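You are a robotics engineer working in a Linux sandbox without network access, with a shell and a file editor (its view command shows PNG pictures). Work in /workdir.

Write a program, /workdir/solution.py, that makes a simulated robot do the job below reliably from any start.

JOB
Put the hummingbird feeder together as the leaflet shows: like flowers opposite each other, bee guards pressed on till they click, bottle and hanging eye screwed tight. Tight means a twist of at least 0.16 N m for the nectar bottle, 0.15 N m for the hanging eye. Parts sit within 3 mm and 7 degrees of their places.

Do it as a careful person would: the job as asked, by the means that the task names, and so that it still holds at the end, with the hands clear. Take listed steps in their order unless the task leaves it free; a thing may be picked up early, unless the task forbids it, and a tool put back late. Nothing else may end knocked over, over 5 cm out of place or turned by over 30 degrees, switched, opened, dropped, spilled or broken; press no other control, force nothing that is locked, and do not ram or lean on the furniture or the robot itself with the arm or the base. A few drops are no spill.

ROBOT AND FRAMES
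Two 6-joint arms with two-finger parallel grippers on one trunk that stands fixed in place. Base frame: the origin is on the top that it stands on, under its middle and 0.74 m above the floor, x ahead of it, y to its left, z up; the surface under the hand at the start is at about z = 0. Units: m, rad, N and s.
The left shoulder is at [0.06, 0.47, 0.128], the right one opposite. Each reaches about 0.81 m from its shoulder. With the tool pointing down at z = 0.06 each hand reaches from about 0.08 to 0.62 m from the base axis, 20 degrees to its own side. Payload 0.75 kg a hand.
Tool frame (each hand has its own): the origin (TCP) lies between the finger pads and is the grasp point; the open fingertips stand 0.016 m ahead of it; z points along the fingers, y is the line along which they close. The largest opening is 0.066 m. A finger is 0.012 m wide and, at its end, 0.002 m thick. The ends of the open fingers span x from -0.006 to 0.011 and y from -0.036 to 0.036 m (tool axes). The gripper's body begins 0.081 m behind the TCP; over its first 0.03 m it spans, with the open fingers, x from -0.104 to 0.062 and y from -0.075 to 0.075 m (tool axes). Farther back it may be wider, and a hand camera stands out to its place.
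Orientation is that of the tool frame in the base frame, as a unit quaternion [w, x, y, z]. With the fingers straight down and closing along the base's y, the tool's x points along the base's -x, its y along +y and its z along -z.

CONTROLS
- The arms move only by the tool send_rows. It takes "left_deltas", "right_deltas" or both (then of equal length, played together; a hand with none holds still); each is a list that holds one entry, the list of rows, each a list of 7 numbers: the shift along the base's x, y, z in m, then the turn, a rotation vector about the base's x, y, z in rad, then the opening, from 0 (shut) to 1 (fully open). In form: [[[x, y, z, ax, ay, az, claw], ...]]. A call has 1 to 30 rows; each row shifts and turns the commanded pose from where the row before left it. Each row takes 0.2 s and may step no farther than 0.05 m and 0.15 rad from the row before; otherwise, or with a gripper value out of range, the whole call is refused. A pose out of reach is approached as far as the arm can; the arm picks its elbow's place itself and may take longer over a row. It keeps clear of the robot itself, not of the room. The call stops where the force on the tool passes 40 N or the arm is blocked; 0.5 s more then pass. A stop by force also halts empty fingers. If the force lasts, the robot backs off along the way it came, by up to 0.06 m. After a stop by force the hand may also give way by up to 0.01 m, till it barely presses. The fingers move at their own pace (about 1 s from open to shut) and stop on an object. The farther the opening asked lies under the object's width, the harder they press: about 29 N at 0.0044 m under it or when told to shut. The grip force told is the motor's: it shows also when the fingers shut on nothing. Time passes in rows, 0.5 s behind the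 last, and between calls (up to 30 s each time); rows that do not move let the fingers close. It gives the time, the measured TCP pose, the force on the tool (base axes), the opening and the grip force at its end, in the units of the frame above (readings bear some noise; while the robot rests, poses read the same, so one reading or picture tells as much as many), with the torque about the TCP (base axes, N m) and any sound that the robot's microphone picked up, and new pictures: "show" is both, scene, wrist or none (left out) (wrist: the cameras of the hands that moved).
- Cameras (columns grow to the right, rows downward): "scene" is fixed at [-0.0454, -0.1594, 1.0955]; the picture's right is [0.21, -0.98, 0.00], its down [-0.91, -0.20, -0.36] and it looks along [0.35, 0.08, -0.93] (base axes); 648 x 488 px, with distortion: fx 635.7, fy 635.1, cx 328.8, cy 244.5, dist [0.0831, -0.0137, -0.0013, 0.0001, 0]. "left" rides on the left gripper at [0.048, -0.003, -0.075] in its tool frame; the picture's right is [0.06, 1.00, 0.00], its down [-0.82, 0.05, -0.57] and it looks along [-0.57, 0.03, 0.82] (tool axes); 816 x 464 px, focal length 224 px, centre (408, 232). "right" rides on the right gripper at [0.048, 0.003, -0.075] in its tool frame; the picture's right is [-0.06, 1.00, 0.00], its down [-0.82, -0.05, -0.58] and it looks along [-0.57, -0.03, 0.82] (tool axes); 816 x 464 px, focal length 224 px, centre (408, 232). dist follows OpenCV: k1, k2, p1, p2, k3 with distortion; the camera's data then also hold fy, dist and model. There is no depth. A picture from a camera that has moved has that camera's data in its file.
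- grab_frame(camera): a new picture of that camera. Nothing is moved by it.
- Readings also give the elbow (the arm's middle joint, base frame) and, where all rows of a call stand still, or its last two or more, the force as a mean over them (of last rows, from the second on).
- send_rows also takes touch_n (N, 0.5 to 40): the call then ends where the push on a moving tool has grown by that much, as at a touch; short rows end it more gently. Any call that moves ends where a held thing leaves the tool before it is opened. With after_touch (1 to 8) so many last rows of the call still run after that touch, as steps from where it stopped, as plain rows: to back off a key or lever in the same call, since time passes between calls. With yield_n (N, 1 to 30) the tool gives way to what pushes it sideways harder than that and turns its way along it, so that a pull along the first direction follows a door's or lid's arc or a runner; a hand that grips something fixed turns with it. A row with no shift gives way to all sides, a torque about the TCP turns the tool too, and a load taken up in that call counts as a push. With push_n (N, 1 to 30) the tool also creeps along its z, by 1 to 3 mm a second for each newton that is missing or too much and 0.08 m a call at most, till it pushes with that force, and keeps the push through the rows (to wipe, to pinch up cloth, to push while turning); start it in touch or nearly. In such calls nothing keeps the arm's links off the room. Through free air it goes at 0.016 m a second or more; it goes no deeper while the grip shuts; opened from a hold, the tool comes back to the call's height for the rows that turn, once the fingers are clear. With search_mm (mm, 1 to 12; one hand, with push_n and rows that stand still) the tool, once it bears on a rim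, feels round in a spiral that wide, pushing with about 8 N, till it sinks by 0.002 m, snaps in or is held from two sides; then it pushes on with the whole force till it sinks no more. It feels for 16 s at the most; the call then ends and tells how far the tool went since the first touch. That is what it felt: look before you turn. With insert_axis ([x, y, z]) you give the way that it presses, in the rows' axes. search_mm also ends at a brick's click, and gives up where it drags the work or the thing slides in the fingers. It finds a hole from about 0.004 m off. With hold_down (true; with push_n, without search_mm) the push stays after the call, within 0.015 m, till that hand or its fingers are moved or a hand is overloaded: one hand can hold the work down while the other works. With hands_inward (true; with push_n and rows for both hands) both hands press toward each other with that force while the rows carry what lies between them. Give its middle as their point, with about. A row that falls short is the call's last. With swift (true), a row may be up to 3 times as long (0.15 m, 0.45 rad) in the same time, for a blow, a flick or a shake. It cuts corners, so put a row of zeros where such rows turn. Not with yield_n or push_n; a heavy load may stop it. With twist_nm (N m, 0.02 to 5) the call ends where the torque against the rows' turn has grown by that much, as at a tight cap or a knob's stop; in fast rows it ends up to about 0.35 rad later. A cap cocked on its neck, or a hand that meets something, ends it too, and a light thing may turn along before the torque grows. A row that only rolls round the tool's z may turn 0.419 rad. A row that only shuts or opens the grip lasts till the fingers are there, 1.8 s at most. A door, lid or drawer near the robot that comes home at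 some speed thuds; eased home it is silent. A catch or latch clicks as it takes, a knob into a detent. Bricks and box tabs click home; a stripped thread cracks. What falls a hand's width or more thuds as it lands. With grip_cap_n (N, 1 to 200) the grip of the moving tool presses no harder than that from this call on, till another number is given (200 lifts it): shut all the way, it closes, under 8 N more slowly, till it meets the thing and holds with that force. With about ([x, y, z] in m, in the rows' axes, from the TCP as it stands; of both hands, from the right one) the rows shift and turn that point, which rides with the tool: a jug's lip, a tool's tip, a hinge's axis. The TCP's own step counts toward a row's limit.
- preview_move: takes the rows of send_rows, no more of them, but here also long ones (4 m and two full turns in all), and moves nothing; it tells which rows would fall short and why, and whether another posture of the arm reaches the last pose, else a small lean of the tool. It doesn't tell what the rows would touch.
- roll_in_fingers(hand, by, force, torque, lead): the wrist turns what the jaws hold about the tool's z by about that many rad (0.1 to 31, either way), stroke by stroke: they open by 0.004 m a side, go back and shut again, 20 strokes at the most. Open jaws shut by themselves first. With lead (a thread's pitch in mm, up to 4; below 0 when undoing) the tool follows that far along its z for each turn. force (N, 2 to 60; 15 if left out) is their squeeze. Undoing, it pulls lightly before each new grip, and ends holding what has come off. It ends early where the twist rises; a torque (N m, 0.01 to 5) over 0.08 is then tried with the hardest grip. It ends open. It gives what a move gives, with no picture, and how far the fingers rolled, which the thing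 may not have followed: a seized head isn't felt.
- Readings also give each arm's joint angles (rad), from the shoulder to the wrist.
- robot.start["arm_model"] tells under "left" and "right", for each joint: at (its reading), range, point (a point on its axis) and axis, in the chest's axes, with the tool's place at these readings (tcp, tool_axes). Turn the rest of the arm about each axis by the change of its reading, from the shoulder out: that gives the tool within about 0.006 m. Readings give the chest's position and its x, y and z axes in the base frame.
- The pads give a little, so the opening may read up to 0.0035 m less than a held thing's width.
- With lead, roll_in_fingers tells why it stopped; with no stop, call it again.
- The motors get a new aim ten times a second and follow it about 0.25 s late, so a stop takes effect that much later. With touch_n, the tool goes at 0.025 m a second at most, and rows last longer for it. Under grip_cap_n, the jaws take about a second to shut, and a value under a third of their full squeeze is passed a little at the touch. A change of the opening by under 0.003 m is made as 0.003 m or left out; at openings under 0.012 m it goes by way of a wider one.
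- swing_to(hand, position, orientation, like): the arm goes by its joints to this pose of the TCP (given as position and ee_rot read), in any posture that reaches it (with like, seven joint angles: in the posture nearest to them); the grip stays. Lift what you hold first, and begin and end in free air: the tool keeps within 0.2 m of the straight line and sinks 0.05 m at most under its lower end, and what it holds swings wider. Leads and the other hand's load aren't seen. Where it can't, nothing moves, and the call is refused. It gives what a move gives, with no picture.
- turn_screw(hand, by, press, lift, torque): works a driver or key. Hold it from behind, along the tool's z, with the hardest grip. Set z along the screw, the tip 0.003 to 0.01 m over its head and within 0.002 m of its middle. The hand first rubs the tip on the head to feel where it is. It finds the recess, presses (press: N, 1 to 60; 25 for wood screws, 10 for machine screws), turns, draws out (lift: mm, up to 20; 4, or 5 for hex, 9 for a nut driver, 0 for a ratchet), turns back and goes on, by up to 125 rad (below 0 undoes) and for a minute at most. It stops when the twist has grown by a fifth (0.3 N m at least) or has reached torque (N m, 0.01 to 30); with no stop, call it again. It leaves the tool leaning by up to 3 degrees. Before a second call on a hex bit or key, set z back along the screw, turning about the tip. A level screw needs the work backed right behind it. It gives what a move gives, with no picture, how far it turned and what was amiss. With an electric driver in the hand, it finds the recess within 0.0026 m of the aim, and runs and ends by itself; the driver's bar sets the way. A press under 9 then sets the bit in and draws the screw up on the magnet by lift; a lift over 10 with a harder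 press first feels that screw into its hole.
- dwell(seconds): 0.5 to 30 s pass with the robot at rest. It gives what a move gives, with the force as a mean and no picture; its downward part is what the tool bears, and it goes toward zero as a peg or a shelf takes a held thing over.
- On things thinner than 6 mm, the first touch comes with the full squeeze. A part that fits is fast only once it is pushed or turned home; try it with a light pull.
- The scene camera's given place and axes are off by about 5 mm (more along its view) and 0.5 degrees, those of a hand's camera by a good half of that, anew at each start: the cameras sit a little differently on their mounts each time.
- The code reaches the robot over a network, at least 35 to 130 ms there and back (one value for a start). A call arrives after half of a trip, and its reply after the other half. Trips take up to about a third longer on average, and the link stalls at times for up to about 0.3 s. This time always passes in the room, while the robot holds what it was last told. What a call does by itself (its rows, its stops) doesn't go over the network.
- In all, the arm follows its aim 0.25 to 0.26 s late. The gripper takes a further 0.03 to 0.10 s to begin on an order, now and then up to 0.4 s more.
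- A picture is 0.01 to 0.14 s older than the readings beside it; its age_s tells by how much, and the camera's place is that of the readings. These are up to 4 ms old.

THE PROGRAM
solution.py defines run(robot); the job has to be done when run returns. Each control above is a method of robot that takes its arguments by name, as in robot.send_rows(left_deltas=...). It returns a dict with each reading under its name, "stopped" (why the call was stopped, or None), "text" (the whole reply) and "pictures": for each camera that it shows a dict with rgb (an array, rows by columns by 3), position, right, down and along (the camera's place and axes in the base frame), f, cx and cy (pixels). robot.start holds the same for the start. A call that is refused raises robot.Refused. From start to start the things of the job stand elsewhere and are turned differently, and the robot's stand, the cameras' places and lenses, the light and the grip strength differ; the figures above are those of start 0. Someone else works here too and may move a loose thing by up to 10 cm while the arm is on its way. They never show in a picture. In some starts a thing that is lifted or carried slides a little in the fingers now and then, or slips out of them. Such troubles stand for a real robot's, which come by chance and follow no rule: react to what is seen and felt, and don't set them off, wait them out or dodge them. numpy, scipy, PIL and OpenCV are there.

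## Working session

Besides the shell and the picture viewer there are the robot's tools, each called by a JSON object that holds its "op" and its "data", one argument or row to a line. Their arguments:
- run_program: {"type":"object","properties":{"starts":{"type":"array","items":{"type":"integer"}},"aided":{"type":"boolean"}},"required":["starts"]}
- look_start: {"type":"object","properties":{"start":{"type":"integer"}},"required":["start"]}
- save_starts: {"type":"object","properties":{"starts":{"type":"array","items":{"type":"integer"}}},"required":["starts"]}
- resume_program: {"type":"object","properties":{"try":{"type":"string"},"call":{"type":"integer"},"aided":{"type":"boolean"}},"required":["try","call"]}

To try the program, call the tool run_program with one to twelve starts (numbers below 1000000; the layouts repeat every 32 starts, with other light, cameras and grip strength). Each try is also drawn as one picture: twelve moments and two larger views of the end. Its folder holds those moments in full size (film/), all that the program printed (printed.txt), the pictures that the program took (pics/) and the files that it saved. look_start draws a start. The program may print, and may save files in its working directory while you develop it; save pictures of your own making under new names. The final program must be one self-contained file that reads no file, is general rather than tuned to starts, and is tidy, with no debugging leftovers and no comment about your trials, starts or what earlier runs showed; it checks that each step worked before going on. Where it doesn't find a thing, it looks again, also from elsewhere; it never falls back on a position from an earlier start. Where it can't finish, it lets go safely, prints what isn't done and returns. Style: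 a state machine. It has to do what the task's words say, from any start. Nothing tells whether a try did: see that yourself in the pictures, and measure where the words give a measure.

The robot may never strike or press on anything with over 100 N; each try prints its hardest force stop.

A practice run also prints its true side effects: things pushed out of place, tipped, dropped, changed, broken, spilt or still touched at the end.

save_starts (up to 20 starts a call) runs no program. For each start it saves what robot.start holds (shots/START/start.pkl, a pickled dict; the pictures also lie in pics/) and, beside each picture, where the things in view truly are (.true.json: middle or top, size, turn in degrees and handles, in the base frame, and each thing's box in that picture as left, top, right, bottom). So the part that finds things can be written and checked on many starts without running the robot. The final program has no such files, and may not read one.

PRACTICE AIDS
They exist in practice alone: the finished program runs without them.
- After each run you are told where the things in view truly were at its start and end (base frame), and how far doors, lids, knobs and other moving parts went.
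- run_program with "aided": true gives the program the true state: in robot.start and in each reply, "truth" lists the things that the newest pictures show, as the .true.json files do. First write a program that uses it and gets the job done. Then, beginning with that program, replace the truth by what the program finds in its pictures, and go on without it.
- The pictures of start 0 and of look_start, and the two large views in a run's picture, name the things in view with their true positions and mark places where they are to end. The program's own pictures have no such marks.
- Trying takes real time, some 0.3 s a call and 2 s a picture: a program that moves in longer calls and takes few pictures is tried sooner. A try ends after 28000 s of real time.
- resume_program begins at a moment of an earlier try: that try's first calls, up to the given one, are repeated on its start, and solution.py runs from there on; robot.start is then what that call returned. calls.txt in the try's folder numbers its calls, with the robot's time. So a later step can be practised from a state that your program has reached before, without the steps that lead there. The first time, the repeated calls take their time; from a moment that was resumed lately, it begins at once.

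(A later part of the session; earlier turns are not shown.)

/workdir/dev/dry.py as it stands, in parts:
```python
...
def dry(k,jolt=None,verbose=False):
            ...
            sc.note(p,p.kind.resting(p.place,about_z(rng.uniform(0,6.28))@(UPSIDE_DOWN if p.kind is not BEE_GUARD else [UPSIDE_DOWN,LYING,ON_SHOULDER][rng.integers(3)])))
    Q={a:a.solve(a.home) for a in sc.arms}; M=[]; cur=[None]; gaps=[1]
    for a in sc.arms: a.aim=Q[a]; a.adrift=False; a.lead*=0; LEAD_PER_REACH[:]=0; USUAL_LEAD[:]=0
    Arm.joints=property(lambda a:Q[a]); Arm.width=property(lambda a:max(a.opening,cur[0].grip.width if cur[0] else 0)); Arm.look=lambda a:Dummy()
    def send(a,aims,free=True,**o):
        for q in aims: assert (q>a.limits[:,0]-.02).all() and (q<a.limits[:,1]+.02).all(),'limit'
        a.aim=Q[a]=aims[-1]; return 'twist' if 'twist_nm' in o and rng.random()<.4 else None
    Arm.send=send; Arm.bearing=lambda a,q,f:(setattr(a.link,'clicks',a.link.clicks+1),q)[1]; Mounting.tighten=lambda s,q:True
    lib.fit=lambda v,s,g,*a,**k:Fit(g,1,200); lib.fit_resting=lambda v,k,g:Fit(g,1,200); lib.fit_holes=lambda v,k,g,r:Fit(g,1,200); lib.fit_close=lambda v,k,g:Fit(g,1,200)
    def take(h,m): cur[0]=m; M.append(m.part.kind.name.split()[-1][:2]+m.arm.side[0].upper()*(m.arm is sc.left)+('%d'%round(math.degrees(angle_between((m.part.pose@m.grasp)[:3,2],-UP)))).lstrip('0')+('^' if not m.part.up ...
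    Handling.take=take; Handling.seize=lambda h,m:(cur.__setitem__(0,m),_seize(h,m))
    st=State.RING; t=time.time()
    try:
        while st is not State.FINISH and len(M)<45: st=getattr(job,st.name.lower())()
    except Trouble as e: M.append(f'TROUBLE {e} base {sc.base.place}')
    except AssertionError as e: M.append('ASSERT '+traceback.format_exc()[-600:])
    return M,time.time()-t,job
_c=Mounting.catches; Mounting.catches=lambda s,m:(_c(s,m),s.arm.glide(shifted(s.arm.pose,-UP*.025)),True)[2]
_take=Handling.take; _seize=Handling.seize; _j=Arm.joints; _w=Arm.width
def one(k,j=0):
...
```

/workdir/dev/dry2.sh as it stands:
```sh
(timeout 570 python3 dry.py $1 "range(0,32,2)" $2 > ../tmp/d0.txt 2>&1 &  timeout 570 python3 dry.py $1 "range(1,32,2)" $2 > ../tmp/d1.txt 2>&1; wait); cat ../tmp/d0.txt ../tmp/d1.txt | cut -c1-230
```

```bash
cd /workdir; cat src/60_handling.py
```

```text
# ----------------------------------------------------------------- handling

SMALL_LEANS = np.radians([0, 12, -12, 24, -24, 36, -36, 48, -48])
RIGHTING_LEANS, OVERTURNING_LEANS, LYING_LEANS = (np.radians([sign * lean for lean in range(*span) for sign in (1, -1)])
                                                  for span in ((45, 96, 5), (95, 146, 5), (50, 171, 10)))
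MOST_COMFORT = 2.0
RING_REACH, WORK_REACH, FOOTPRINT = 0.62, 0.47, PERCH_RING.radius + 0.002
WORK_AREA = np.array([[x, y] for x in np.arange(0.08, 0.52, 0.015) for y in np.arange(-0.42, 0.3, 0.015)])


def backed(hand, distance):
    return hand @ frame(-UP * distance)


class Move:
    """A way to take a part with one arm and to bring it to a goal; held is the part's pose in the hand."""

    def __init__(self, arm, part, grasp, goal, score=0.0):
        self.arm, self.part, self.grasp, self.goal, self.score = arm, part, grasp, goal, score
        self.grip, self.overlap, self.held = part.grip, part.overlap(grasp), None

    @property
    def gripped(self):
        return -0.0045 < self.arm.width - self.grip.width < 0.003

    def hand_for(self, spot):
        """The hand, turned as planned, that has the held part's foot at this spot."""
        return frame(spot, (self.goal @ self.grasp)[:3, :3]) @ frame(-self.held[:3, 3])


class Handling:
    """Plans and makes the moves of single parts."""

    def __init__(self, scene):
        self.scene, self.room, self.carrying = scene, scene.room, None
        self.latest, self.failed, self.hiders = [], [], [NECTAR_BOTTLE, ANT_MOAT, FEEDER_BASE]

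    def comfort(self, arm, hand, opening, without, overlap=0.0, least=0.003):
        """How well a pose of the hand suits the arm's joints and the room; one that led to trouble suits less."""
        ease = arm.ease(hand)
        if ease >= 0.03:
            ease = min(ease, arm.ease(shifted(hand, UP * 0.03)), arm.ease(backed(hand, max(overlap, 0.04))))
        if ease < 0.03:
            return NEVER
        body = np.vstack([arm.body(hand), arm.body(backed(hand, 0.04))])
        pads = carry(hand, np.vstack(mirrored(FINGER, opening)))
        gap = min(self.room.gap(np.vstack([body, pads]), [*without, "table"]), body[:, 2].min(), 10 * pads[:, 2].min())
        failures = sum(other is arm and norm((pose - hand)[:3, 3]) < 0.03 and np.trace(pose[:3, :3].T @ hand[:3, :3]) > 2.75
                       for other, pose in self.failed)
        return NEVER if gap < least else min(ease / 0.5, 1.0) + min(gap / 0.012, 1.0) - 0.5 * failures

    def pick(self, arm, part, pose, lean):
        """The score of the best grasp with this lean of a part at this pose, and that grasp."""
        options = [(NEVER, None)]
        for grasp in part.grip.grasps(pose, lean):
            hand = pose @ grasp
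            low = carry(hand, np.vstack(mirrored(FINGER, part.grip.opening)))[:, 2].min()
            hand = shifted(hand, UP * max(0.0, 0.0015 - low))
            options.append((self.comfort(arm, hand, part.grip.opening, part.whole, part.overlap(grasp)), inverse(pose) @ hand))
        return max(options, key=lambda option: option[0])

    def plan(self, part, arms, leans, goals, without=()):
        """The best move to one of goals(grasp), pairs of a bonus and a pose; None if there is none."""
        best, record = None, NEVER
        for arm, lean in itertools.product(arms, leans):
            taking, grasp = self.pick(arm, part, part.pose, lean)
            if taking > NEVER:
                width, overlap = part.grip.width + 0.008, part.overlap(grasp)
                for bonus, goal in sorted(goals(grasp), key=lambda option: -option[0]):
                    score = taking + bonus - 2 * part.upright * abs(lean)
                    if score + MOST_COMFORT < record:
                        break
                    score += self.comfort(arm, goal @ grasp, width, [*part.whole, *without], overlap)
                    if score > record:
                        best, record = Move(arm, part, grasp, goal, score), score
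        return best

    def handy_spots(self, part, count):
        """The best free places for a part, with their bonus: near the base, where the right hand works well."""
        right, base = self.scene.right, self.scene.base
        room = self.room.margin(WORK_AREA, [part]) - part.kind.radius - 0.012
        ranked = sorted(((25 * min(free, 0.05) - 12 * max(abs(right.distance(place) - 0.35) - 0.09, 0.0)
                          - 2 * norm(place - base.place) - norm(place - part.place), place)
                         for place, free in zip(WORK_AREA, room) if free > 0.008), key=lambda spot: -spot[0])
        spots = []
        for bonus, place in ranked:
            if len(spots) < count and all(norm(place - other) > 0.045 for _, other in spots):
                spots.append((bonus, place))
        return spots

    def righting(self, part):
        """The best move that stands a lying part up, or else turns one that is on its head as far as halfway."""
        def goals(grasp):
            back = unit(np.cross(UP, grasp[:3, 2]))
            return [(bonus - 3 * tilt - 80 * drop, shifted(part.kind.resting(place, about_z(yaw) @ turn(back * tilt)), UP * drop))
                    for tilt, drop in ends for bonus, place in spots for yaw in every(18)]

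        spots = self.handy_spots(part, 8)
        if part.pose[2, 2] < -0.5:
            leans, ends = OVERTURNING_LEANS, [(part.kind.halfway, drop) for drop in (0.0, 0.006, 0.015)]
        else:
            leans, ends = RIGHTING_LEANS, [(tilt, 0.0) for tilt in np.arange(0, part.kind.slack + 0.001, 0.07)]
        return self.plan(part, self.scene.arms, leans, goals)

    def shifting(self, part):
        """The best move to a handier place; a lying part is to lie so that the right hand can stand it up."""
        goals = []
        for bonus, place in self.handy_spots(part, 50 if part.upright else 20):
            for yaw in every(12):
                goal = part.kind.resting(place, about_z(yaw) @ part.pose[:3, :3])
                if not part.upright:
                    chance = max(self.pick(self.scene.right, part, goal, lean)[0] for lean in np.radians([55, -55]))
                    goals.append((bonus + max(chance, -3.0), goal))
                elif norm(place - part.place) > 0.03:
                    goals.append((bonus, goal))
        return self.plan(part, self.scene.arms, SMALL_LEANS if part.upright else LYING_LEANS, lambda grasp: goals)

    def apart(self, part, place):
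        """How far a part is from a place on the table."""
        return min(norm(place - disc[:2]) - disc[2] for piece in part.whole for disc in self.room.things[piece])

    def in_the_way(self, parts, place, spare):
        return [part for part in parts if self.apart(part, place) < FOOTPRINT + spare]

    def relocation(self, arm, reach, movable=()):
        """The best move of the base towards an arm's reach; movable parts may be in the way at the goal."""
        def cost(place):
            far = arm.distance(place) - reach + 0.01
            crowd = len(self.in_the_way(movable, place, 0.012)) + 0.3 * len(self.in_the_way(movable, place, 0.03))
            crowd += any(part.kind is NECTAR_BOTTLE for part in self.in_the_way(movable, place, 0.04))
            return crowd + 5 * norm(place - base.place) + 6 * abs(far + 0.04) + (far > -0.01) * (4 + 40 * far)

        base = self.scene.base
        farthest = max(reach, arm.distance(base.place) - 0.03)
        spots = [(-cost(place), place) for place, free in zip(WORK_AREA, self.room.margin(WORK_AREA, [*base.whole, *movable]))
                 if free > FOOTPRINT + 0.01 and norm(place) > 0.18 and 0.3 < arm.distance(place) < farthest]
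        goals = [(bonus - 0.2 * abs(wrap(spin)), on_table(*place, heading(base.pose[:3, 0]) + spin))
                 for bonus, place in spots for spin in every(12)]
        return self.plan(base, self.scene.arms, SMALL_LEANS, lambda grasp: goals, movable)

    def clearing(self, parts, place, radius):
        """A move that takes one of the parts out of a circle on the table."""
        def removal(part):
            if part is self.scene.base:
                return self.relocation(self.scene.right, WORK_REACH)
            return part.kind.slack and not part.upright and self.righting(part) or self.shifting(part)

        self.room.things["reserved"] = [(*place, radius, -1.0)]
        move = next(filter(None, map(removal, parts)), None)
        del self.room.things["reserved"]
        return move

    def prepare(self, part):
        """Stands a part up or brings it to a handier place, or else moves a neighbour that keeps the hands from it."""
        others = sorted(self.scene.loose(*LOOSE_KINDS), key=lambda other: self.apart(other, part.place)) + [self.scene.base]
        near = [other for other in others if other is not part and self.apart(other, part.place) < 0.08]
        move = (None if part.upright else self.righting(part)) or self.shifting(part) or self.clearing(near, part.place, 0.08)
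        if move is None:
            if part.kind in SMALL_KINDS:
                self.lay_aside(part.kind, carry(part.pose, part.kind.skin), [part])
            raise Trouble(f"neither hand can take the {part.kind.name} as it lay")
        self.set_down(move)

    def uncover(self):
        """Moves the next of the big parts aside, as it may hide a small one."""
        for kind in self.hiders:
            parts = [self.scene.base] if kind is FEEDER_BASE else self.scene.loose(kind)
            move = self.clearing(parts, parts[0].place, 0.05) if parts else None
            if move:
                self.set_down(move)
                self.hiders = [other for other in self.hiders if other is not kind] + [kind]
                return

    def pinch(self, cells, without):
        """The best pose of the right hand round a lump of these cells, and the opening for it."""
        arm, middle, options = self.scene.right, cells.mean(axis=0), []
        for yaw, lean, depth in itertools.product(every(24), SMALL_LEANS[:5], (0.009, 0.007, 0.005, 0.003, 0.001)):
            axes = hand_axes(yaw, lean)
            across = (cells - middle) @ axes[:, 1]
            hand = frame(middle - UP * depth + axes[:, 1] * (across.min() + across.max()) / 2, axes) @ frame(-TIP)
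            opening = min(np.ptp(across) + 0.012, FULL_OPENING)
            score = self.comfort(arm, hand, opening, without, least=0.0005) + 200 * depth - 30 * opening - abs(lean)
            options.append((score, hand, opening))
        return max(options, key=lambda option: option[0])

    def lay_aside(self, kind, cells, without=()):
        """Takes a small part that fills these cells, however it lies, and lays it on a free place of the table."""
        arm, (score, hand, opening) = self.scene.right, self.pinch(cells, without)
        ends = [frame([*place, kind.radius], hand_axes(yaw)) @ frame(-TIP)
                for _, place in self.handy_spots(Part(NECTAR_BOTTLE, hand), 4) for yaw in every(8)]
        if score == NEVER or not ends:
            raise Trouble(f"the fingers cannot get round the {kind.name}")
        end = max(ends, key=lambda pose: self.comfort(arm, pose, opening, []))
        self.scene.use(arm)
        self.latest, arm.opening = [(arm, hand)], opening
        arm.travel(backed(hand, 0.04))
        arm.settle(backed(hand, 0.02), 0.0015, 3, -hand[:3, 2] * 0.008)
        arm.glide(hand, 0.004)
        arm.grip(0.0, 20)
        if arm.width < 0.004:
            raise Trouble(f"the fingers do not hold the {kind.name}")
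        arm.glide(shifted(arm.pose, UP * 0.04), 0.006)
        arm.load = carry(inverse(hand), cells[spread(cells, 20)])
        arm.travel(shifted(end, UP * 0.025))
        arm.descend(end, 0.004)
        arm.grip(opening)

    def rescue(self, kind):
        """Lays aside a part that lies anyhow on the feeder, unless it stands on the stud; False if none is seen there."""
        cells = self.scene.stray(kind)
        if cells is None:
            return False
        if cells[:, 2].max() > STUD_END and norm(cells[:, :2].mean(axis=0) - self.scene.base.place) < 0.006:
            self.scene.mount(Part(kind, np.eye(4)), frame(RESTS[kind][0]))
        else:
            self.lay_aside(kind, cells)
        return True

    def stage(self, arm, reach):
        """One move towards having the base within an arm's reach, with room for the ring; False if that is so."""
        base = self.scene.base
        movable = [part for part in self.scene.loose(*LOOSE_KINDS) if part.kind is not PERCH_RING]
        while True:
            free = base.riders or self.room.margin(base.place[None], base.whole + movable)[0] > FOOTPRINT
            if free and arm.distance(base.place) < reach:
                move, place, blocking = None, base.place, [] if base.riders else self.in_the_way(movable, base.place, 0.0)
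                if not blocking:
                    return False
            else:
                move = self.relocation(arm, reach, movable)
                if move is None:
                    raise Trouble("there is no place for the base")
                place, blocking = move.goal[:2, 3], self.in_the_way(movable, move.goal[:2, 3], 0.012)
            move = self.clearing(blocking, place, FOOTPRINT) if blocking else move
            if move:
                self.set_down(move)
                return True
            movable = [part for part in movable if part not in blocking]

    def seize(self, move):
        """Looks at the part till it stays put, and grips it."""
        arm, part, grip = move.arm, move.part, move.grip
        self.latest = [(arm, pose @ move.grasp) for pose in (part.pose, move.goal)]
        self.scene.use(arm)
        arm.opening, planned, axis = grip.opening, part.place, part.pose[:3, 2]
        for look in range(5):
            hover = backed(part.pose @ move.grasp, move.overlap + (0.0 if look else 0.04))
            arm.travel(hover if arm.ease(hover) > 0 else backed(part.pose @ move.grasp, move.overlap))
            before = part.place
            self.scene.sight(arm, part)
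            if norm(part.place - planned) > 0.025 or angle_between(part.pose[:3, 2], axis) > 0.4:
                raise Surprise
            if look and norm(part.place - before) < 0.002:
                break
        hand = part.pose @ move.grasp
        arm.settle(backed(hand, move.overlap - 0.008), 0.0015, 3, -hand[:3, 2] * 0.008)
        arm.glide(hand, 0.004)
        if norm(arm.pose[:3, 3] - hand[:3, 3]) > 0.003:
            arm.settle(hand, 0.002, 2, -hand[:3, 2] * 0.02)
        arm.grip(0.0, grip.force)
        held = inverse(arm.pose) @ part.pose
        move.held = shifted(held, [0.0, -carry(held @ move.grasp, grip.pad)[1], 0.0])
        self.check_grip(move)

    def take(self, move):
        self.seize(move)
        self.carrying, move.arm.load = move, carry(move.held, move.part.hull)
        self.scene.lift(move.part)
        move.arm.glide(shifted(move.arm.pose, UP * 0.025), 0.01)
        self.look_in_hand(move)

    def check_grip(self, move):
        if not move.gripped:
            raise Trouble(f"the fingers do not hold the {move.part.kind.name} rightly")

    def look_in_hand(self, move, tolerance=0.0):
        """Notes how the part sits in the fingers, if that has changed; gives the view without the part."""
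        self.check_grip(move)
        view = move.arm.look()
        held = self.scene.in_hand(move.arm, move.part, move.held, view)
        if norm((held - move.held)[:3, 3]) > tolerance:
            move.held = held
        return view.without(move.part.kind.lying_shape.solids, move.arm.pose @ held)

    def slipped(self, move):
        """Whether the held part has swung or been pushed back in the fingers since the last look."""
        before = move.held
        self.look_in_hand(move, 0.0015)
        across, _, out = carry(move.held @ inverse(before), move.grip.pad) - move.grip.pad
        return angle_between(before[:3, 2], move.held[:3, 2]) > 0.15 or math.hypot(0.7 * across, min(out, 0.0)) > 0.0027

    def let_go(self, move, pose, aside=None):
        """Opens a little, brushes aside if asked to, and backs off along the fingers."""
        arm = move.arm
        arm.grip(arm.width + 0.009)
        self.carrying, arm.load = None, arm.load[:0]
        self.scene.note(move.part, pose)
        if aside is not None:
            arm.glide(shifted(arm.pose, aside), 0.002)
        arm.glide(backed(arm.pose, move.overlap), 0.01)

    def set_down(self, move):
        self.take(move)
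        self.lower(move)
        if move.part.shape is not CAP:
            self.scene.sight(move.arm, move.part)

    def lower(self, move):
        """Sets the held part on the table at the move's goal."""
        arm = move.arm
        arm.travel(shifted(move.goal @ inverse(move.held), UP * 0.02))
        self.look_in_hand(move)
        hand = move.goal @ inverse(move.held)
        arm.descend(hand, 0.004)
        arm.bear(arm.joints, 0)
        pose = arm.pose @ move.held
        self.let_go(move, levelled(pose) if pose[2, 2] > 0.9 else pose)

    def free_hands(self):
        """Puts what is still held back where it was taken, opens both hands and takes them home."""
        move, self.failed, self.latest = self.carrying, self.failed + self.latest, []
        if move and move.gripped:
            try:
                move.arm.anchor()
                move.arm.glide(shifted(move.arm.pose, UP * 0.02), 0.01)
                move.goal = move.part.pose
                self.lower(move)
            except Trouble as trouble:
                print(f"While putting the {move.part.kind.name} back: {trouble}")
        self.carrying = None
        for arm in self.scene.arms:
            arm.anchor()
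            arm.grip(arm.width + 0.012)
            arm.load = arm.load[:0]
            away = backed(arm.pose, 0.05)
            if self.room.gap(arm.outline(arm.pose)) < 0.03 and arm.ease(away) > 0:
                arm.glide(away, 0.01)
            arm.travel(arm.home)
```

```bash
cd /workdir; cat src/70_mounting.py; cat dev/aid.py dev/full.py
```

```text
# ----------------------------------------------------------------- mounting

RING_RELEASE, OVER_BASE, GUARD_HEIGHT = 0.0325, 0.038, 0.0145
PROBES = np.array([[0, 0, 0], [0, 0, 0], [1, 0, 0], [-1, 0, 0], [0, 1, 0], [0, -1, 0]]) * 0.0013
SEATED = [0.001, 0.001, 0.004, 0.05, 0.05, 0.1]
ROLL_END = 2.7
Thread = collections.namedtuple("Thread", "seat pitch length period")
THREADS = {NECTAR_BOTTLE: Thread(BOTTLE_SEAT, 0.003, 26, 0.01), HANGING_EYE: Thread(EYE_SEAT, 0.0012, 45, math.pi)}
TIGHT = 0.33


class Mounting:
    """Puts the parts on the base. Each method makes one move and checks it."""

    def __init__(self, scene, handling):
        self.scene, self.handling, self.base, self.arm = scene, handling, scene.base, scene.right

    def plan(self, part, spots, leans=(0.0,), arms=None, spins=every(24)):
        """A move that brings the part to one of these spots on the base; one that is out of reach is brought nearer."""
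        def bonus(hand, spot):
            """The camera is to face the base's middle; for a thread the wrist is to have room to roll on."""
            if part.kind in THREADS:
                return -0.5 * self.arm.joints_for(hand)[5] if self.arm.ease(hand) > 0 else NEVER
            return 0.8 * unit(-self.base.pose[:2, :2] @ spot[:2]) @ hand[:2, 0]

        def goals(grasp):
            poses = [(self.base.pose @ frame(spot, about_z(spin)), spot) for spot in spots for spin in spins]
            return [(bonus(pose @ grasp, spot), pose) for pose, spot in poses]

        move = self.handling.plan(part, arms or [self.arm], leans, goals, self.base.whole) if part.upright else None
        if move is None:
            self.handling.prepare(part)
        return move

    def locate_stud(self, view):
        """Where the picture has the end of the bottle's stud; the part under it tells its height."""
        under = self.scene.mounted(NECTAR_BOTTLE, ANT_MOAT)[-1]
        found = fit(view, under.shape, under.pose, [0.005, 0.005, 0.004] + [0.001] * 3, WIDE)
        if not found.good(0.45):
            raise Trouble(f"the {under.kind.name} is not where it was")
        end = carry(found.pose, UP * (STUD_END - under.seat[2, 3]))
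        stud = fit(view, STUD, frame(end), [0.002, 0.002, 0.0003] + [0.001] * 3, (6, 4, 3, 2))
        return stud.pose[:3, 3] if under.kind is ANT_MOAT and stud.good(0.45, 12) else end

    def locate(self, view, spot, mark=None, origin=None):
        """Where the picture has a spot of the base; a mark is a shape close to the spot, at origin on the base."""
        if self.scene.mounted(NECTAR_BOTTLE):
            return self.locate_stud(view)
        found = self.scene.fit_base(view, self.base.pose)
        if not found.good(0.45, 40):
            raise Trouble("the base is not where it was")
        self.scene.note(self.base, levelled(found.pose))
        close = fit_holes(view, mark, found.pose @ frame(origin), 0.006) if mark else Fit(None)
        if not close.good(0.7, 12):
            return carry(found.pose, spot)
        seen = carry(close.pose, spot - origin)
        self.scene.note(self.base, on_table(*self.base.place, heading(seen - carry(found.pose, UP * spot[2])) - heading(spot)))
        return seen

    def insert(self, move, spot, entry, enough, peek=0.0, mark=None, hover=0.004):
        """Lines the held part up over a spot of the base and lowers it in, at least enough; gives the spot as it was seen."""
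        def off(target):
            return (arm.pose @ move.held)[:3, 3] - target

        arm, name = move.arm, move.part.kind.name
        for attempt, probe in enumerate(PROBES):
            aside = -(move.goal @ move.grasp)[:3, 0] * (peek + 0.004 * (attempt % 2) * (peek > 0))
            arm.travel(move.hand_for(carry(self.base.pose, spot) + UP * 0.02 + aside))
            for _ in range(1 if peek else 2):
                target = self.locate(self.handling.look_in_hand(move, 0.001), spot, mark, spot * [1, 1, 0]) + probe
                if (arm.pose @ move.held)[2, 2] < math.cos(0.22):
                    raise Trouble(f"the {name} sits askew in the fingers")
                if norm(off(target)[:2]) > 0.0007 or off(target)[2] > hover + 0.004:
                    arm.settle(move.hand_for(target + UP * hover), point=move.held[:3, 3])
            above = arm.pose
            arm.descend(shifted(above, -UP * (off(target)[2] + entry)), 0.002)
            depth, slipped = -off(target)[2], self.handling.slipped(move)
            depth = max(depth, -off(target)[2])
            if depth > enough and not slipped:
                return target
            arm.glide(shifted(above, UP * 0.01))
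            if slipped:
                raise Trouble(f"the {name} has slipped in the fingers")
            if depth < -0.0045:
                raise Trouble(f"something is in the {name}'s way")
        raise Trouble(f"the {name} does not go in")

    def slip_on(self, move, spot, seat, peek, mark=None):
        """Takes a part, slides it down over the pin that ends at the spot and lets it go on its seat."""
        self.handling.take(move)
        target = self.insert(move, spot, 0.008, 0.0065, peek, mark)
        move.arm.descend(move.hand_for(target + UP * (seat + 0.001 - spot[2])), 0.003, 0.002)
        self.release(move, frame([*spot[:2], seat], levelled(inverse(self.base.pose) @ move.goal)[:3, :3]), True)

    def sits(self, arm, part):
        """Whether a picture shows the part level on its seat, measured against the base where that is in view."""
        view, pose = arm.look(), part.pose
        if part.kind is BEE_GUARD:
            return fit_holes(view, SIEVE, pose, 0.005).good(0.7)
        base = self.scene.fit_base(view, self.base.pose)
        if base.good(0.45, 60):
            pose = base.pose @ part.seat
        if part.kind is PERCH_RING:
            view = view.without(ROUND_BASE.solids, pose @ inverse(part.seat))
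        spins, agreement, play = (every(3) / 5, 0.58, 0.004) if part.kind in ON_SPOUTS else ([0.0], 0.42, 0.006)
        found = max((fit(view, part.close_shape, pose @ frame(axes=about_z(spin)), SEATED, (8, 5, 3, 2)) for spin in spins),
                    key=lambda option: option.agreement)
        return found.good(agreement) and found.pose[2, 3] - pose[2, 3] < play and found.pose[2, 2] > math.cos(0.12)

    def release(self, move, seat, fast, aside=None):
        """Lets go of a part and checks that it sits there, if need be with a second look from higher up."""
        arm, part = move.arm, move.part
        self.handling.let_go(move, self.base.pose @ seat, aside)
        self.scene.mount(part, seat)
        if not self.sits(arm, part):
            arm.glide(shifted(arm.pose, UP * 0.015), 0.01)
            if not self.sits(arm, part):
                raise Trouble(f"the {part.kind.name} does not sit on its place")
        part.fast = fast

    def hand_over(self, spot):
        """A pose with the fingertips at a spot of the base and the camera towards the base's middle."""
        top = carry(self.base.pose, spot)
        hands = [frame(top, hand_axes(yaw)) @ frame(-TIP) for yaw in every(24)]
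        return max(hands, key=lambda hand: self.handling.comfort(self.arm, hand, 0.0, self.base.whole)
                   + unit(self.base.place - top[:2]) @ hand[:2, 0])

    def inspect(self, part):
        """Looks again at a part that did not seem to sit; gives whether it does."""
        self.scene.use(self.arm)
        self.arm.opening = FULL_OPENING
        for height in (0.04, 0.07):
            if not part.fast:
                self.arm.travel(self.hand_over(part.seat[:3, 3] + UP * (height + max(0.04 - part.seat[2, 3], 0.0))))
                if not self.scene.mounted(NECTAR_BOTTLE):
                    self.locate(self.arm.look(), UP)
                part.fast = self.sits(self.arm, part)
        return part.fast

    def recheck(self, part):
        if not self.inspect(part):
            raise Trouble(f"the {part.kind.name} still does not sit on its place")

    def ring(self, ring):
        """The ring is let go with the fingertips just over the base, and brushed outwards so that it cannot hang on it."""
        move = self.plan(ring, [UP * RING_RELEASE], SMALL_LEANS[:7], self.scene.arms, every(8))
        if move:
            arm = move.arm
            self.handling.take(move)
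            arm.travel(shifted(move.goal @ inverse(move.held), UP * 0.032))
            spin = inverse(levelled(self.base.pose)) @ move.goal
            for height in (0.013, 0.0):
                centre = self.locate(self.handling.look_in_hand(move), UP * OVER_BASE)
                hand = frame(centre, (self.base.pose @ spin)[:3, :3]) @ inverse(move.held)
                lowest = carry(hand, np.vstack(fingers(arm.width)))[:, 2].min()
                arm.settle(shifted(hand, UP * (height + centre[2] - lowest)), 0.001)
            self.release(move, frame(UP * RING_SEAT, spin[:3, :3]), True, 0.007 * unit((hand[:3, 3] - centre) * [1, 1, 0]))

    def brush(self, ring):
        """Pushes the wall of a ring that hangs on the base's shoulder outwards, one side after the other."""
        for side in circle(0.058, OVER_BASE, count=4):
            if self.inspect(ring):
                return
            hand, outwards = self.hand_over(side), self.base.pose[:3, :2] @ unit(side[:2]) * 0.012
            self.arm.opening = 0.0
            self.arm.travel(shifted(hand, UP * 0.025))
            self.arm.grip(0.0)
            for shift in (0.0, outwards, outwards + UP * 0.03):
                self.arm.glide(shifted(hand, shift), 0.003)
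        self.recheck(ring)

    def flower(self, flower):
        """Like flowers go on opposite spouts."""
        taken = {round(heading(other.seat[:3, 3]) / (math.pi / 2) - 0.5) % 4: other.kind
                 for other in self.scene.mounted(PINK_FLOWER, WHITE_FLOWER)}
        spouts = [k for k in range(4) if k not in taken and taken.get((k + 2) % 4, flower.kind) is flower.kind
                  and flower.kind not in (taken.get((k + 1) % 4), taken.get((k + 3) % 4))]
        move = self.plan(flower, [SPOUTS[k] + UP * SPOUT_TOP for k in spouts], SMALL_LEANS[:5])
        if move:
            spot = (inverse(self.base.pose) @ move.goal)[:3, 3]
            self.slip_on(move, spot, FLOWER_SEAT, 0.019, SPOUT)

    def guard(self, guard):
        """A guard slides down its spout by itself once its mouth is over the tip."""
        spouts = [spout for spout in SPOUTS
                  if all(norm(other.seat[:2, 3] - spout[:2]) > 0.01 for other in self.scene.mounted(BEE_GUARD))]
        move = self.plan(guard, [spout + UP * SPOUT_TOP for spout in spouts], SMALL_LEANS[:5])
        if move:
            spot = (inverse(self.base.pose) @ move.goal)[:3, 3]
            clicks = self.scene.link.clicks
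            self.handling.take(move)
            self.insert(move, spot, 0.006, 0.0046, 0.013, SPOUT)
            clicked = self.scene.link.clicks > clicks
            self.release(move, frame([*spot[:2], GUARD_SEAT if clicked else GUARD_REST]), clicked)

    def press(self, guard):
        """Presses a guard with the shut fingertips, harder and harder, till it clicks."""
        arm, spot, clicks = self.arm, guard.seat[:3, 3] + UP * GUARD_HEIGHT, self.scene.link.clicks
        self.scene.use(arm)
        arm.opening = 0.0
        for probe in PROBES[1:5]:
            hand, top = self.hand_over(spot), carry(self.base.pose, spot)
            arm.travel(shifted(hand, UP * 0.015 - hand[:3, 0] * 0.01))
            arm.grip(0.0, 40)
            hand = shifted(hand, self.locate(arm.look(), spot, SIEVE, guard.seat[:3, 3]) - top + 0.6 * probe)
            arm.settle(shifted(hand, UP * 0.003), 0.001)
            for push in (4, 10, 15, 20, 25, 29, 33):
                stopped = arm.bear(arm.solve(hand), push)
                guard.fast, sunk = self.scene.link.clicks > clicks, arm.pose[2, 3] < hand[2, 3] - 0.006
                if guard.fast or stopped or sunk:
                    break
            arm.anchor()
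            arm.bear(arm.solve(hand), 0)
            arm.glide(shifted(hand, UP * 0.025))
            if guard.fast:
                guard.seat[2, 3] = GUARD_SEAT
                return
            if sunk:
                break
        raise Trouble("a bee guard has not clicked")

    def bottle(self, bottle):
        spot = UP * COLLAR_TOP
        move = self.plan(bottle, [spot])
        if move:
            self.handling.take(move)
            self.insert(move, spot, 0.004, 0.0018, hover=0.006)
            self.screw(move)

    def moat(self, moat):
        spot = UP * STUD_END
        move = self.plan(moat, [spot])
        if move:
            self.slip_on(move, spot, MOAT_SEAT, 0.032)

    def eye(self, eye):
        """Starts the eye on its thread, holding it by the hub, where it cannot swing."""
        spot = UP * STUD_END
        move = self.plan(eye, [spot])
        if move:
            self.handling.take(move)
            for _ in range(3):
                self.insert(move, spot, 0.004, 0.001, 0.018)
                if self.catches(move):
                    self.release(move, self.on_thread(move, EYE_SEAT + 0.003), False)
                    return
            raise Trouble("the hanging eye does not catch its thread")

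    def catches(self, move):
        """Gives the eye its first turn, about its own axis; gives whether the feeder then follows a light pull."""
        arm, hand = self.arm, self.arm.pose
        foot, rolls = frame((hand @ move.held)[:3, 3]), np.linspace(0, ROLL_END - arm.joints[5], 5)
        path = [foot @ frame(axes=about_z(-roll)) @ inverse(foot) @ hand for roll in rolls]
        arm.must(arm.through([arm.bearing(arm.solve(pose), 9) for pose in path]), free=False)
        hand = arm.pose
        arm.glide(shifted(hand, UP * 0.01), 0.003)
        view, foot = self.handling.look_in_hand(move, 0.0015), (arm.pose @ move.held)[:3, 3]
        moat = max((fit(view, MOAT, frame(foot - UP * gap), HIGH_UP, WIDE) for gap in (0.014, 0.026)), key=lambda found: found.merit)
        caught = moat.good(0.4) and foot[2] - moat.pose[2, 3] < 0.019
        arm.glide(hand if caught else shifted(hand, UP * 0.025), 0.003)
        return caught

    def on_thread(self, move, height):
        """The seat of a held part that is on its thread at this height; the base is noted to stand under it."""
        pose = move.arm.pose @ move.held
        self.scene.note(self.base, on_table(*pose[:2, 3], heading(self.base.pose[:3, 0])))
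        return frame(UP * height, levelled(inverse(self.base.pose) @ pose)[:3, :3])

    def screw_again(self, part):
        """Takes a new grip on a part that is on its thread but not yet tight."""
        grasps = [grasp for grasp in part.grip.grasps(part.pose, 0.0) if self.arm.ease(part.pose @ grasp) > 0.05]
        if not grasps:
            raise Trouble(f"the {part.kind.name} is out of reach")
        move = Move(self.arm, part, min(grasps, key=lambda grasp: self.arm.solve(part.pose @ grasp)[5]), part.pose)
        self.handling.seize(move)
        self.screw(move)

    def screw(self, move):
        """Turns the held part down its thread with the wrist, taking a new grip after each stroke, and tightens it."""
        arm, part, thread = self.arm, move.part, THREADS[move.part.kind]
        foot = (arm.pose @ move.held)[:3, 3]
        hand, travel, turned = frame([*foot[:2], 0.0], arm.pose[:3, :3]), max(foot[2] - thread.seat, 0.0), 0.0
        lowest, lead, tight = arm.pose[2, 3] - travel, thread.pitch / (2 * math.pi), False

        def joints(height, roll):
            return np.r_[arm.solve(shifted(hand, UP * height))[:5], roll]

        while not tight and turned < 1.5 * thread.length:
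            height, start = arm.pose[2, 3], arm.joints[5]
            arm.bear(joints(height, start), 9)
            stopped = arm.bear(joints(height - lead * (ROLL_END - start), ROLL_END), 9, twist_nm=0.1)
            arm.anchor()
            height, roll, self.handling.carrying = arm.pose[2, 3], arm.joints[5], None
            turned += max(roll - start, 0.5)
            self.scene.mount(part, self.on_thread(move, thread.seat))
            if stopped or turned > thread.length:
                tight = self.tighten(joints(height, roll))
            if not tight:
                roll = arm.joints[5]
                back = (roll + ROLL_END) % thread.period - ROLL_END if roll > -ROLL_END else roll
                self.regrip(move, joints(height, roll), joints(lowest + max(travel - lead * turned, 0.0), back))
        self.release(move, part.seat, tight)
        if not tight:
            raise Trouble(f"the {part.kind.name} is not screwed tight")

    def regrip(self, move, q, anew):
        self.arm.bear(q, 0)
        self.arm.grip(max(move.grip.opening, 0.046))
        self.arm.bear(anew, 0)
        self.arm.grip(0.0)
        self.handling.check_grip(move)

    def tighten(self, q):
        """Turns on till the wrist lags by the twist wanted, pressing so that the base does not turn along."""
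        arm, tight = self.arm, False
        for push in (16, 21, 25):
            q[5] = arm.joints[5]
            arm.bear(q, push)
            for _ in range(8):
                q[5] += 0.012
                stopped = arm.bear(q, push)
                tight = (arm.aim[5] - arm.joints[5]) * STIFFNESS[5] > TIGHT
                if tight or stopped:
                    break
            if tight or stopped:
                break
        arm.anchor()
        q[5] = arm.joints[5]
        arm.bear(q, 0)
        return tight

import pickle,time,traceback
np.set_printoptions(precision=4, suppress=True, linewidth=200)
LOG=open('log.txt','w'); TXT=open('texts.txt','w'); NCALL=[0]; LINK=[None]; SHOW=[0]; REC=[]; FITS=[]; SHOTS={}
def log(*a): print('#%d'%NCALL[0],*a,file=LOG); LOG.flush()
def mm(v): return (np.asarray(v)*1000).round(1)
NAMES={v:k for k,v in KINDS.items()}
def tp(part,near=None):
    near=part.place if near is None else near
    O=[o for o in LINK[0].reply.get('truth') or [] if o['name']==NAMES[part.kind]]
    if not O: return None
    o=min(O,key=lambda o:norm(np.array(o['centre'][:2])-near[:2])); return 'T(%d %d z%d yaw%d tilt%d)'%(*np.round(np.array(o['centre'][:2])*1000),round(o['foot_top_z'][0]*1000),o['yaw'],o['tilt'])
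def hook(cls,name,before=None,after=None):
    f=getattr(cls,name)
    def g(*a,**k):
        if before: before(*a,**k)
        r=f(*a,**k)
        if after: after(r,*a,**k)
        return r
    setattr(cls,name,g)
def _called(r,self,name,**k):
    NCALL[0]+=1; LINK[0]=self
    extra=[l for l in r['text'].split('\n') if not l.startswith(('left_','left j','right_','right j','chest','t:','stops so far'))] if name!='grab_frame' else []
    side=k.get('hand') or k.get('camera') or ('left' if 'left_deltas' in k else 'right')
    print(f'#{NCALL[0]}',name,{a:(b if 'deltas' not in a else len(b[0])) for a,b in k.items() if a not in('position','orientation','like')},*[self.reply[side+'_'+n] for n in('position','wrist_force','ft_torque','gripper_width','grip_force')],extra,file=TXT); TXT.flush()
    if extra: log('   !',' | '.join(extra)[:230])
hook(Link,'call',after=_called)
hook(Arm,'send',after=lambda r,s,aims,free=True,**o:REC.append(dict(n=NCALL[0],side=s.side,aim=s.aim,q=s.joints,f=s.reading('wrist_force'),m=s.reading('ft_torque'),adrift=s.adrift,free=free,pose=s.pose,lead=s.lead.copy())))
def show(view,items,name):
    im=cv2.resize(np.clip(view.rgb,0,255).astype(np.uint8)[:,:,::-1],None,fx=2,fy=2,interpolation=cv2.INTER_CUBIC)
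    for shape,pose in items:
        P,n,r=view.contour(shape,pose)
        for w in view.project(carry(pose,P)): cv2.circle(im,tuple(np.round((w+.5)*16-4).astype(int)),6,(255,255,0),-1,cv2.LINE_AA,3)
    cv2.imwrite(f'o{NCALL[0]:04d}_{name}.jpg',im[:700,300:1332])
_fit=fit
def fit(view,shape,guess,*a,**k):
    f=_fit(view,shape,guess,*a,**k)
    if SHOW[0]:
        FITS.append((NCALL[0],shape.colour,guess,f.pose,f.agreement))
        name={id(SPOUT):'spout',id(STUD):'stud',id(CLOSE_EYE):'dim',id(CAP):'cap',id(BASE):'base',id(RINGED_BASE):'base'}.get(id(shape),shape.colour)
        show(view,[(shape,f.pose)],name); log('     fit',name,'%.2f/%d'%(f.agreement,f.points),mm(f.pose[:3,3]-guess[:3,3]),np.degrees(turn_of(f.pose[:3,:3]@guess[:3,:3].T)).round(1))
    return f
_fh=fit_holes
def fit_holes(view,shape,guess,reach):
    f=_fh(view,shape,guess,reach); name='spout' if shape is SPOUT else 'sieve'
    if SHOW[0]: FITS.append((NCALL[0],shape.colour,guess,f.pose,f.agreement)); show(view,[(SPOUT if shape is SPOUT else GUARD,f.pose)],name); log('     fit',name,'%.2f/%d'%(f.agreement,f.points),mm(f.pose[:3,3]-guess[:3,3]))
    return f
def _quiet(*a,**k): SHOW[0]=0
def _surveyed(r,sc,views):
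    SHOW[0]=1; log('survey',' '.join('%s(%d %d%s)'%(p.kind.name[:3],*p.place*1000,'' if p.upright else ' lying') for p in [sc.base]+sc.parts if p.seat is None))
hook(Scene,'survey',_quiet,_surveyed)
hook(Calibration,'solve',after=lambda r,c:c.tips and log('calibrated',c.arm.side,len(c.sightings),'agree %d cost %.0f'%(r.agreeing,r.cost),mm(c.errors)))
hook(Scene,'calibrate_both',after=lambda r,sc:log('base',mm(sc.base.place),round(math.degrees(heading(sc.base.pose[:3,0]))),tp(sc.base),[mm(a.zero[0]) for a in sc.arms]))
hook(Handling,'take',lambda h,m:log('TAKE',m.part.kind.name,m.arm.side,'score %.1f'%m.score,mm(m.part.place),'->',mm(m.goal[:3,3]),'tilts',*[round(math.degrees(angle_between((p@m.grasp)[:3,2],-UP))) for p in (m.part.pose,m.goal)]),
     lambda r,h,m:log('  held',mm(m.held[:3,3]-inverse(m.grasp)[:3,3]),'w',m.arm.width,m.arm.reading('grip_force'),tp(m.part)))
hook(Handling,'let_go',lambda h,m,*p:log('  let go',mm((m.arm.pose@m.held)[:3,3]),m.arm.reading('wrist_force')))
hook(Scene,'sight',after=lambda r,sc,a,p:log('  seen',mm(p.place),tp(p)))
hook(Arm,'settle',lambda a,p,*x,**k:setattr(a,'n0',NCALL[0]),lambda r,a,p,*x,**k:log('    settled',NCALL[0]-a.n0,mm((a.pose-p)[:3,3])))
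hook(Mounting,'insert',after=lambda r,s,m,*a,**k:log('  in',mm((m.arm.pose@m.held)[:3,3]-r),m.arm.reading('wrist_force')))
hook(Mounting,'release',after=lambda r,s,m,*a:log('  ON',m.part.kind.name,tp(m.part),tp(s.base)))
hook(Arm,'descend',lambda a,h,*x:setattr(a,'p0',(NCALL[0],a.pose,a.joints)),lambda r,a,h,*x:log('    down',NCALL[0]-a.p0[0],mm((a.pose-a.p0[1])[:3,3]),'short',mm((a.pose-h)[2,3]),a.reading('wrist_force')[2]))
hook(Handling,'slipped',lambda h,m:setattr(m,'h0',m.held),lambda r,h,m:log('    slipped',r,mm((m.held-m.h0)[:3,3]),round(math.degrees(angle_between(m.held[:3,2],m.h0[:3,2])))))
hook(Arm,'bear',after=lambda r,a,q,push,**k:log('    bear',push,mm(a.pose[:3,3]),'roll %.2f lag %.3f'%(a.joints[5],q[5]-a.joints[5]),a.reading('wrist_force'),a.reading('ft_torque')[2],a.width))
hook(Mounting,'catches',after=lambda r,s,m:log('  CATCH',r,tp(m.part)))
hook(Surprise,'__init__',lambda t,*a:log('SURPRISE'))
hook(Trouble,'__init__',lambda t,*a:log('TROUBLE',*a))
ARMS={}
def _shot(r,a): ARMS[a.side]=a; SHOTS[NCALL[0]]=dict(side=a.side,q=r.joints,w=r.width,truth=a.link.reply.get('truth'),**{k:r.picture[k] for k in('f','cx','cy')})
hook(Arm,'shoot',after=_shot)
_run=run
def run(robot):
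    try: (EXPERIMENT if 'EXPERIMENT' in globals() else _run)(robot)
    except Exception: log(traceback.format_exc()); print('CRASH')
    finally: pickle.dump(dict(REC=REC,FITS=FITS,SHOTS=SHOTS,CAL={k:(a.zero,a.seat) for k,a in ARMS.items()}),open('rec.pkl','wb')); log('end',time.process_time())
def _lump(r,views,colour,middle,radius,room):
    T=[(o['name'][:5],mm(o['centre']).round(),o['tilt']) for s in list(SHOTS.values())[-6:] for o in s['truth'] or [] if norm(np.array(o['centre'][:2])-middle[:2])<.12 and o['name'][:5] in {'black':['hangi'],'pink':['pink '],'ivory':['white'],'yellow':['bee g'],'green':['ant m']}[colour]]
    log('LUMP',colour,len(views),len(r),*([mm(r.mean(axis=0)),mm(np.ptp(r,axis=0))] if len(r) else []),*sorted({str(t) for t in T}))
    pickle.dump((middle,colour,room.cylinders(()),[(v.camera,v.focal,v.middle,v.rgb.clip(0,255).astype(np.uint8),v.hidden) for v in views]),open(f'lump{NCALL[0]}.pkl','wb'))
_fl=find_lump
def find_lump(*a):
    r=_fl(*a); _lump(r,*a); return r
hook(Handling,'pinch',after=lambda r,h,c,w:log('PINCH %.1f'%r[0],mm(carry(r[1],TIP)),round(math.degrees(angle_between(r[1][:3,2],-UP))),mm(r[2])))
hook(Handling,'rescue',after=lambda r,h,k:log('RESCUED',r,k.name))
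```

```bash
cd /workdir/dev; sed -i 's/lib.fit_close=lambda v,k,g:/lib.fit_close=lambda v,k,g,e=():/' dry.py; export OMP_NUM_THREADS=1; bash dry2.sh "[0]" 19 | tail -20
```

```text
  File "/workdir/src/80_machine.py", line 79, in guards
    return State.GUARDS if self.advance([BEE_GUARD], self.mounting.guard, self.mounting.press) else State.BOTTLE
                           ~~~~~~~~~~~~^^^^^^^^^^^^^^^^^^^^^^^^^^^^^^^^^^^^^^^^^^^^^^^^^^^^^^^
  File "/workdir/src/80_machine.py", line 45, in advance
    part = resting[0] if resting else self.next_loose(*kinds)
                                      ~~~~~~~~~~~~~~~^^^^^^^^
  File "/workdir/src/80_machine.py", line 37, in next_loose
    if not any(self.handling.rescue(kind) for kind in kinds if kind in SMALL_KINDS and self.scene.missing(kind)):
           ~~~^^^^^^^^^^^^^^^^^^^^^^^^^^^^^^^^^^^^^^^^^^^^^^^^^^^^^^^^^^^^^^^^^^^^^^^^^^^^^^^^^^^^^^^^^^^^^^^^^^
  File "/workdir/src/80_machine.py", line 37, in <genexpr>
    if not any(self.handling.rescue(kind) for kind in kinds if kind in SMALL_KINDS and self.scene.missing(kind)):
               ~~~~~~~~~~~~~~~~~~~~^^^^^^
  File "/workdir/src/60_handling.py", line 212, in rescue
    cells = self.scene.stray(kind)
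  File "/workdir/src/55_scene.py", line 109, in stray
    cells = find_lump(views, colour, np.r_[self.base.place, 0.04 + rise], radius, self.room)
  File "/workdir/src/45_finding.py", line 206, in find_lump
    readings = [view.read(likeness(colour, view.rgb), cells) for view in views]
                ^^^^^^^^^
AttributeError: 'Dummy' object has no attribute 'read'
```

```bash
cd /workdir/dev; grep -q "Scene.stray" dry.py || sed -i 's/^_take=Handling.take;/Scene.stray=lambda s,k:None\n_take=Handling.take;/' dry.py; export OMP_NUM_THREADS=1; bash dry2.sh "[0]" 19 | tail -20; cd ..; awk 'length>120{print FILENAME": "FNR": "length}' src/*.py | wc -l;  awk 'length>130{print FILENAME": "FNR": "length}' src/*.py; python3 -m pyflakes --version; python3 -m black --version; cat dev/sv2.py; cat dev/ed.py
```

```text
moves 16.5 18
7 0 10 2s riL bo10> TROUBLE no loose bee guard is to be seen base [ 0.187 -0.019]
moves 15.6875 18
58
src/40_arm.py: 176: 139
src/40_arm.py: 197: 133
src/40_arm.py: 321: 131
src/55_scene.py: 272: 140
src/70_mounting.py: 260: 133
src/80_machine.py: 76: 136
from lib import *
import time
for run in sys.argv[1:]:
    sc,d,shot=load_run(run); ns=sorted(d['SHOTS']); T={}
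    first=[n for n in ns[:14] if d['SHOTS'][n]['side']=='left'][:6]+[n for n in ns[:12] if d['SHOTS'][n]['side']=='right'][:6]
    for n in first:
        for o in d['SHOTS'][n]['truth'] or []: T[(o['name'],round(o['centre'][0],2),round(o['centre'][1],2))]=o
    b=[o for o in T.values() if o['name']=='feeder base'][0]; sc.note(sc.base,true_pose(b))
    sc.survey([shot(n).view() for n in first]); out=[]
    for p in sc.parts:
        e=min(norm(p.place-o['centre'][:2]) for o in T.values() if KINDS.get(o['name']) is p.kind)
        if e>.008: out.append((p.kind.name,round(e*1000),p.upright))
    h=[o for o in T.values() if o['name']=='bottle holder'][0]
    print(run,'missing',sc.missing(*LOOSE_KINDS),out,'holder',round(norm(np.array(sc.room.things['holder'][0][:2])-h['centre'][:2])*1000),[p.upright for p in sc.loose(NECTAR_BOTTLE,BEE_GUARD)],flush=True)
def sub(f,a,b,n=1):
    f='/workdir/'+f; s=open(f).read(); assert a in s,(f,a); open(f,'w').write(s.replace(a,b,n))
def between(f,a,b,new):
    f='/workdir/'+f; s=open(f).read(); i=s.index(a); j=s.index(b,i) if b else len(s); open(f,'w').write(s[:i]+new+s[j:])
python3.13: No module named pyflakes
python3.13: No module named black
```

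```bash
cd /workdir; awk 'length>120{print FILENAME":"FNR}' src/*.py | awk -F: '{printf "%s:%s ", substr($1,5,2), $2}'; echo; cd dev; export OMP_NUM_THREADS=1; (timeout 550 python3 sv2.py $(ls ../runs | grep '^029_' | head -6) > ../tmp/s0.txt 2>&1 & timeout 550 python3 sv2.py $(ls ../runs | grep '^029_' | tail -6) > ../tmp/s1.txt 2>&1; wait); cat ../tmp/s0.txt ../tmp/s1.txt | cut -c1-200
```

```text
20:47 20:109 20:218 30:19 30:39 30:70 32:32 32:33 32:38 32:55 32:60 35:6 40:131 40:136 40:176 40:187 40:197 40:210 40:265 40:321 45:33 45:55 45:56 45:89 45:93 45:113 45:195 45:197 45:231 50:45 50:47 50:60 50:69 55:5 55:8 55:64 55:93 55:181 55:267 55:272 60:50 60:61 60:97 60:137 60:157 60:159 60:211 60:228 70:59 70:63 70:108 70:147 70:159 70:260 80:37 80:50 80:76 80:82 
029_start128 missing 0 [('ant moat', 9, np.True_)] holder 4 [np.False_, np.True_, np.True_, np.True_, np.True_]
029_start129 missing 0 [] holder 5 [np.False_, np.True_, np.True_, np.True_, np.True_]
029_start131 missing 0 [] holder 3 [np.True_, np.True_, np.True_, np.True_, np.True_]
029_start132 missing 1 [] holder 7 [np.False_, np.True_, np.True_, np.True_, np.True_]
029_start133 missing 0 [] holder 2 [np.False_, np.True_, np.True_, np.True_, np.True_]
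029_start134 missing 0 [] holder 1 [np.False_, np.True_, np.True_, np.True_, np.True_]
029_start136 missing 0 [] holder 4 [np.False_, np.True_, np.True_, np.True_, np.True_]
029_start140 missing 0 [] holder 2 [np.False_, np.True_, np.True_, np.True_, np.True_]
029_start143 missing 0 [] holder 1 [np.False_, np.True_, np.True_, np.True_, np.True_]
029_start144 missing 0 [] holder 5 [np.False_, np.True_, np.True_, np.True_, np.True_]
029_start145 missing 0 [] holder 6 [np.False_, np.True_, np.True_, np.True_, np.True_]
029_start147 missing 0 [('white flower', 10, np.True_), ('bee guard', 9, np.True_), ('bee guard', 8, np.True_)] holder 7 [np.False_, np.True_, np.True_, np.True_, np.True_]
```

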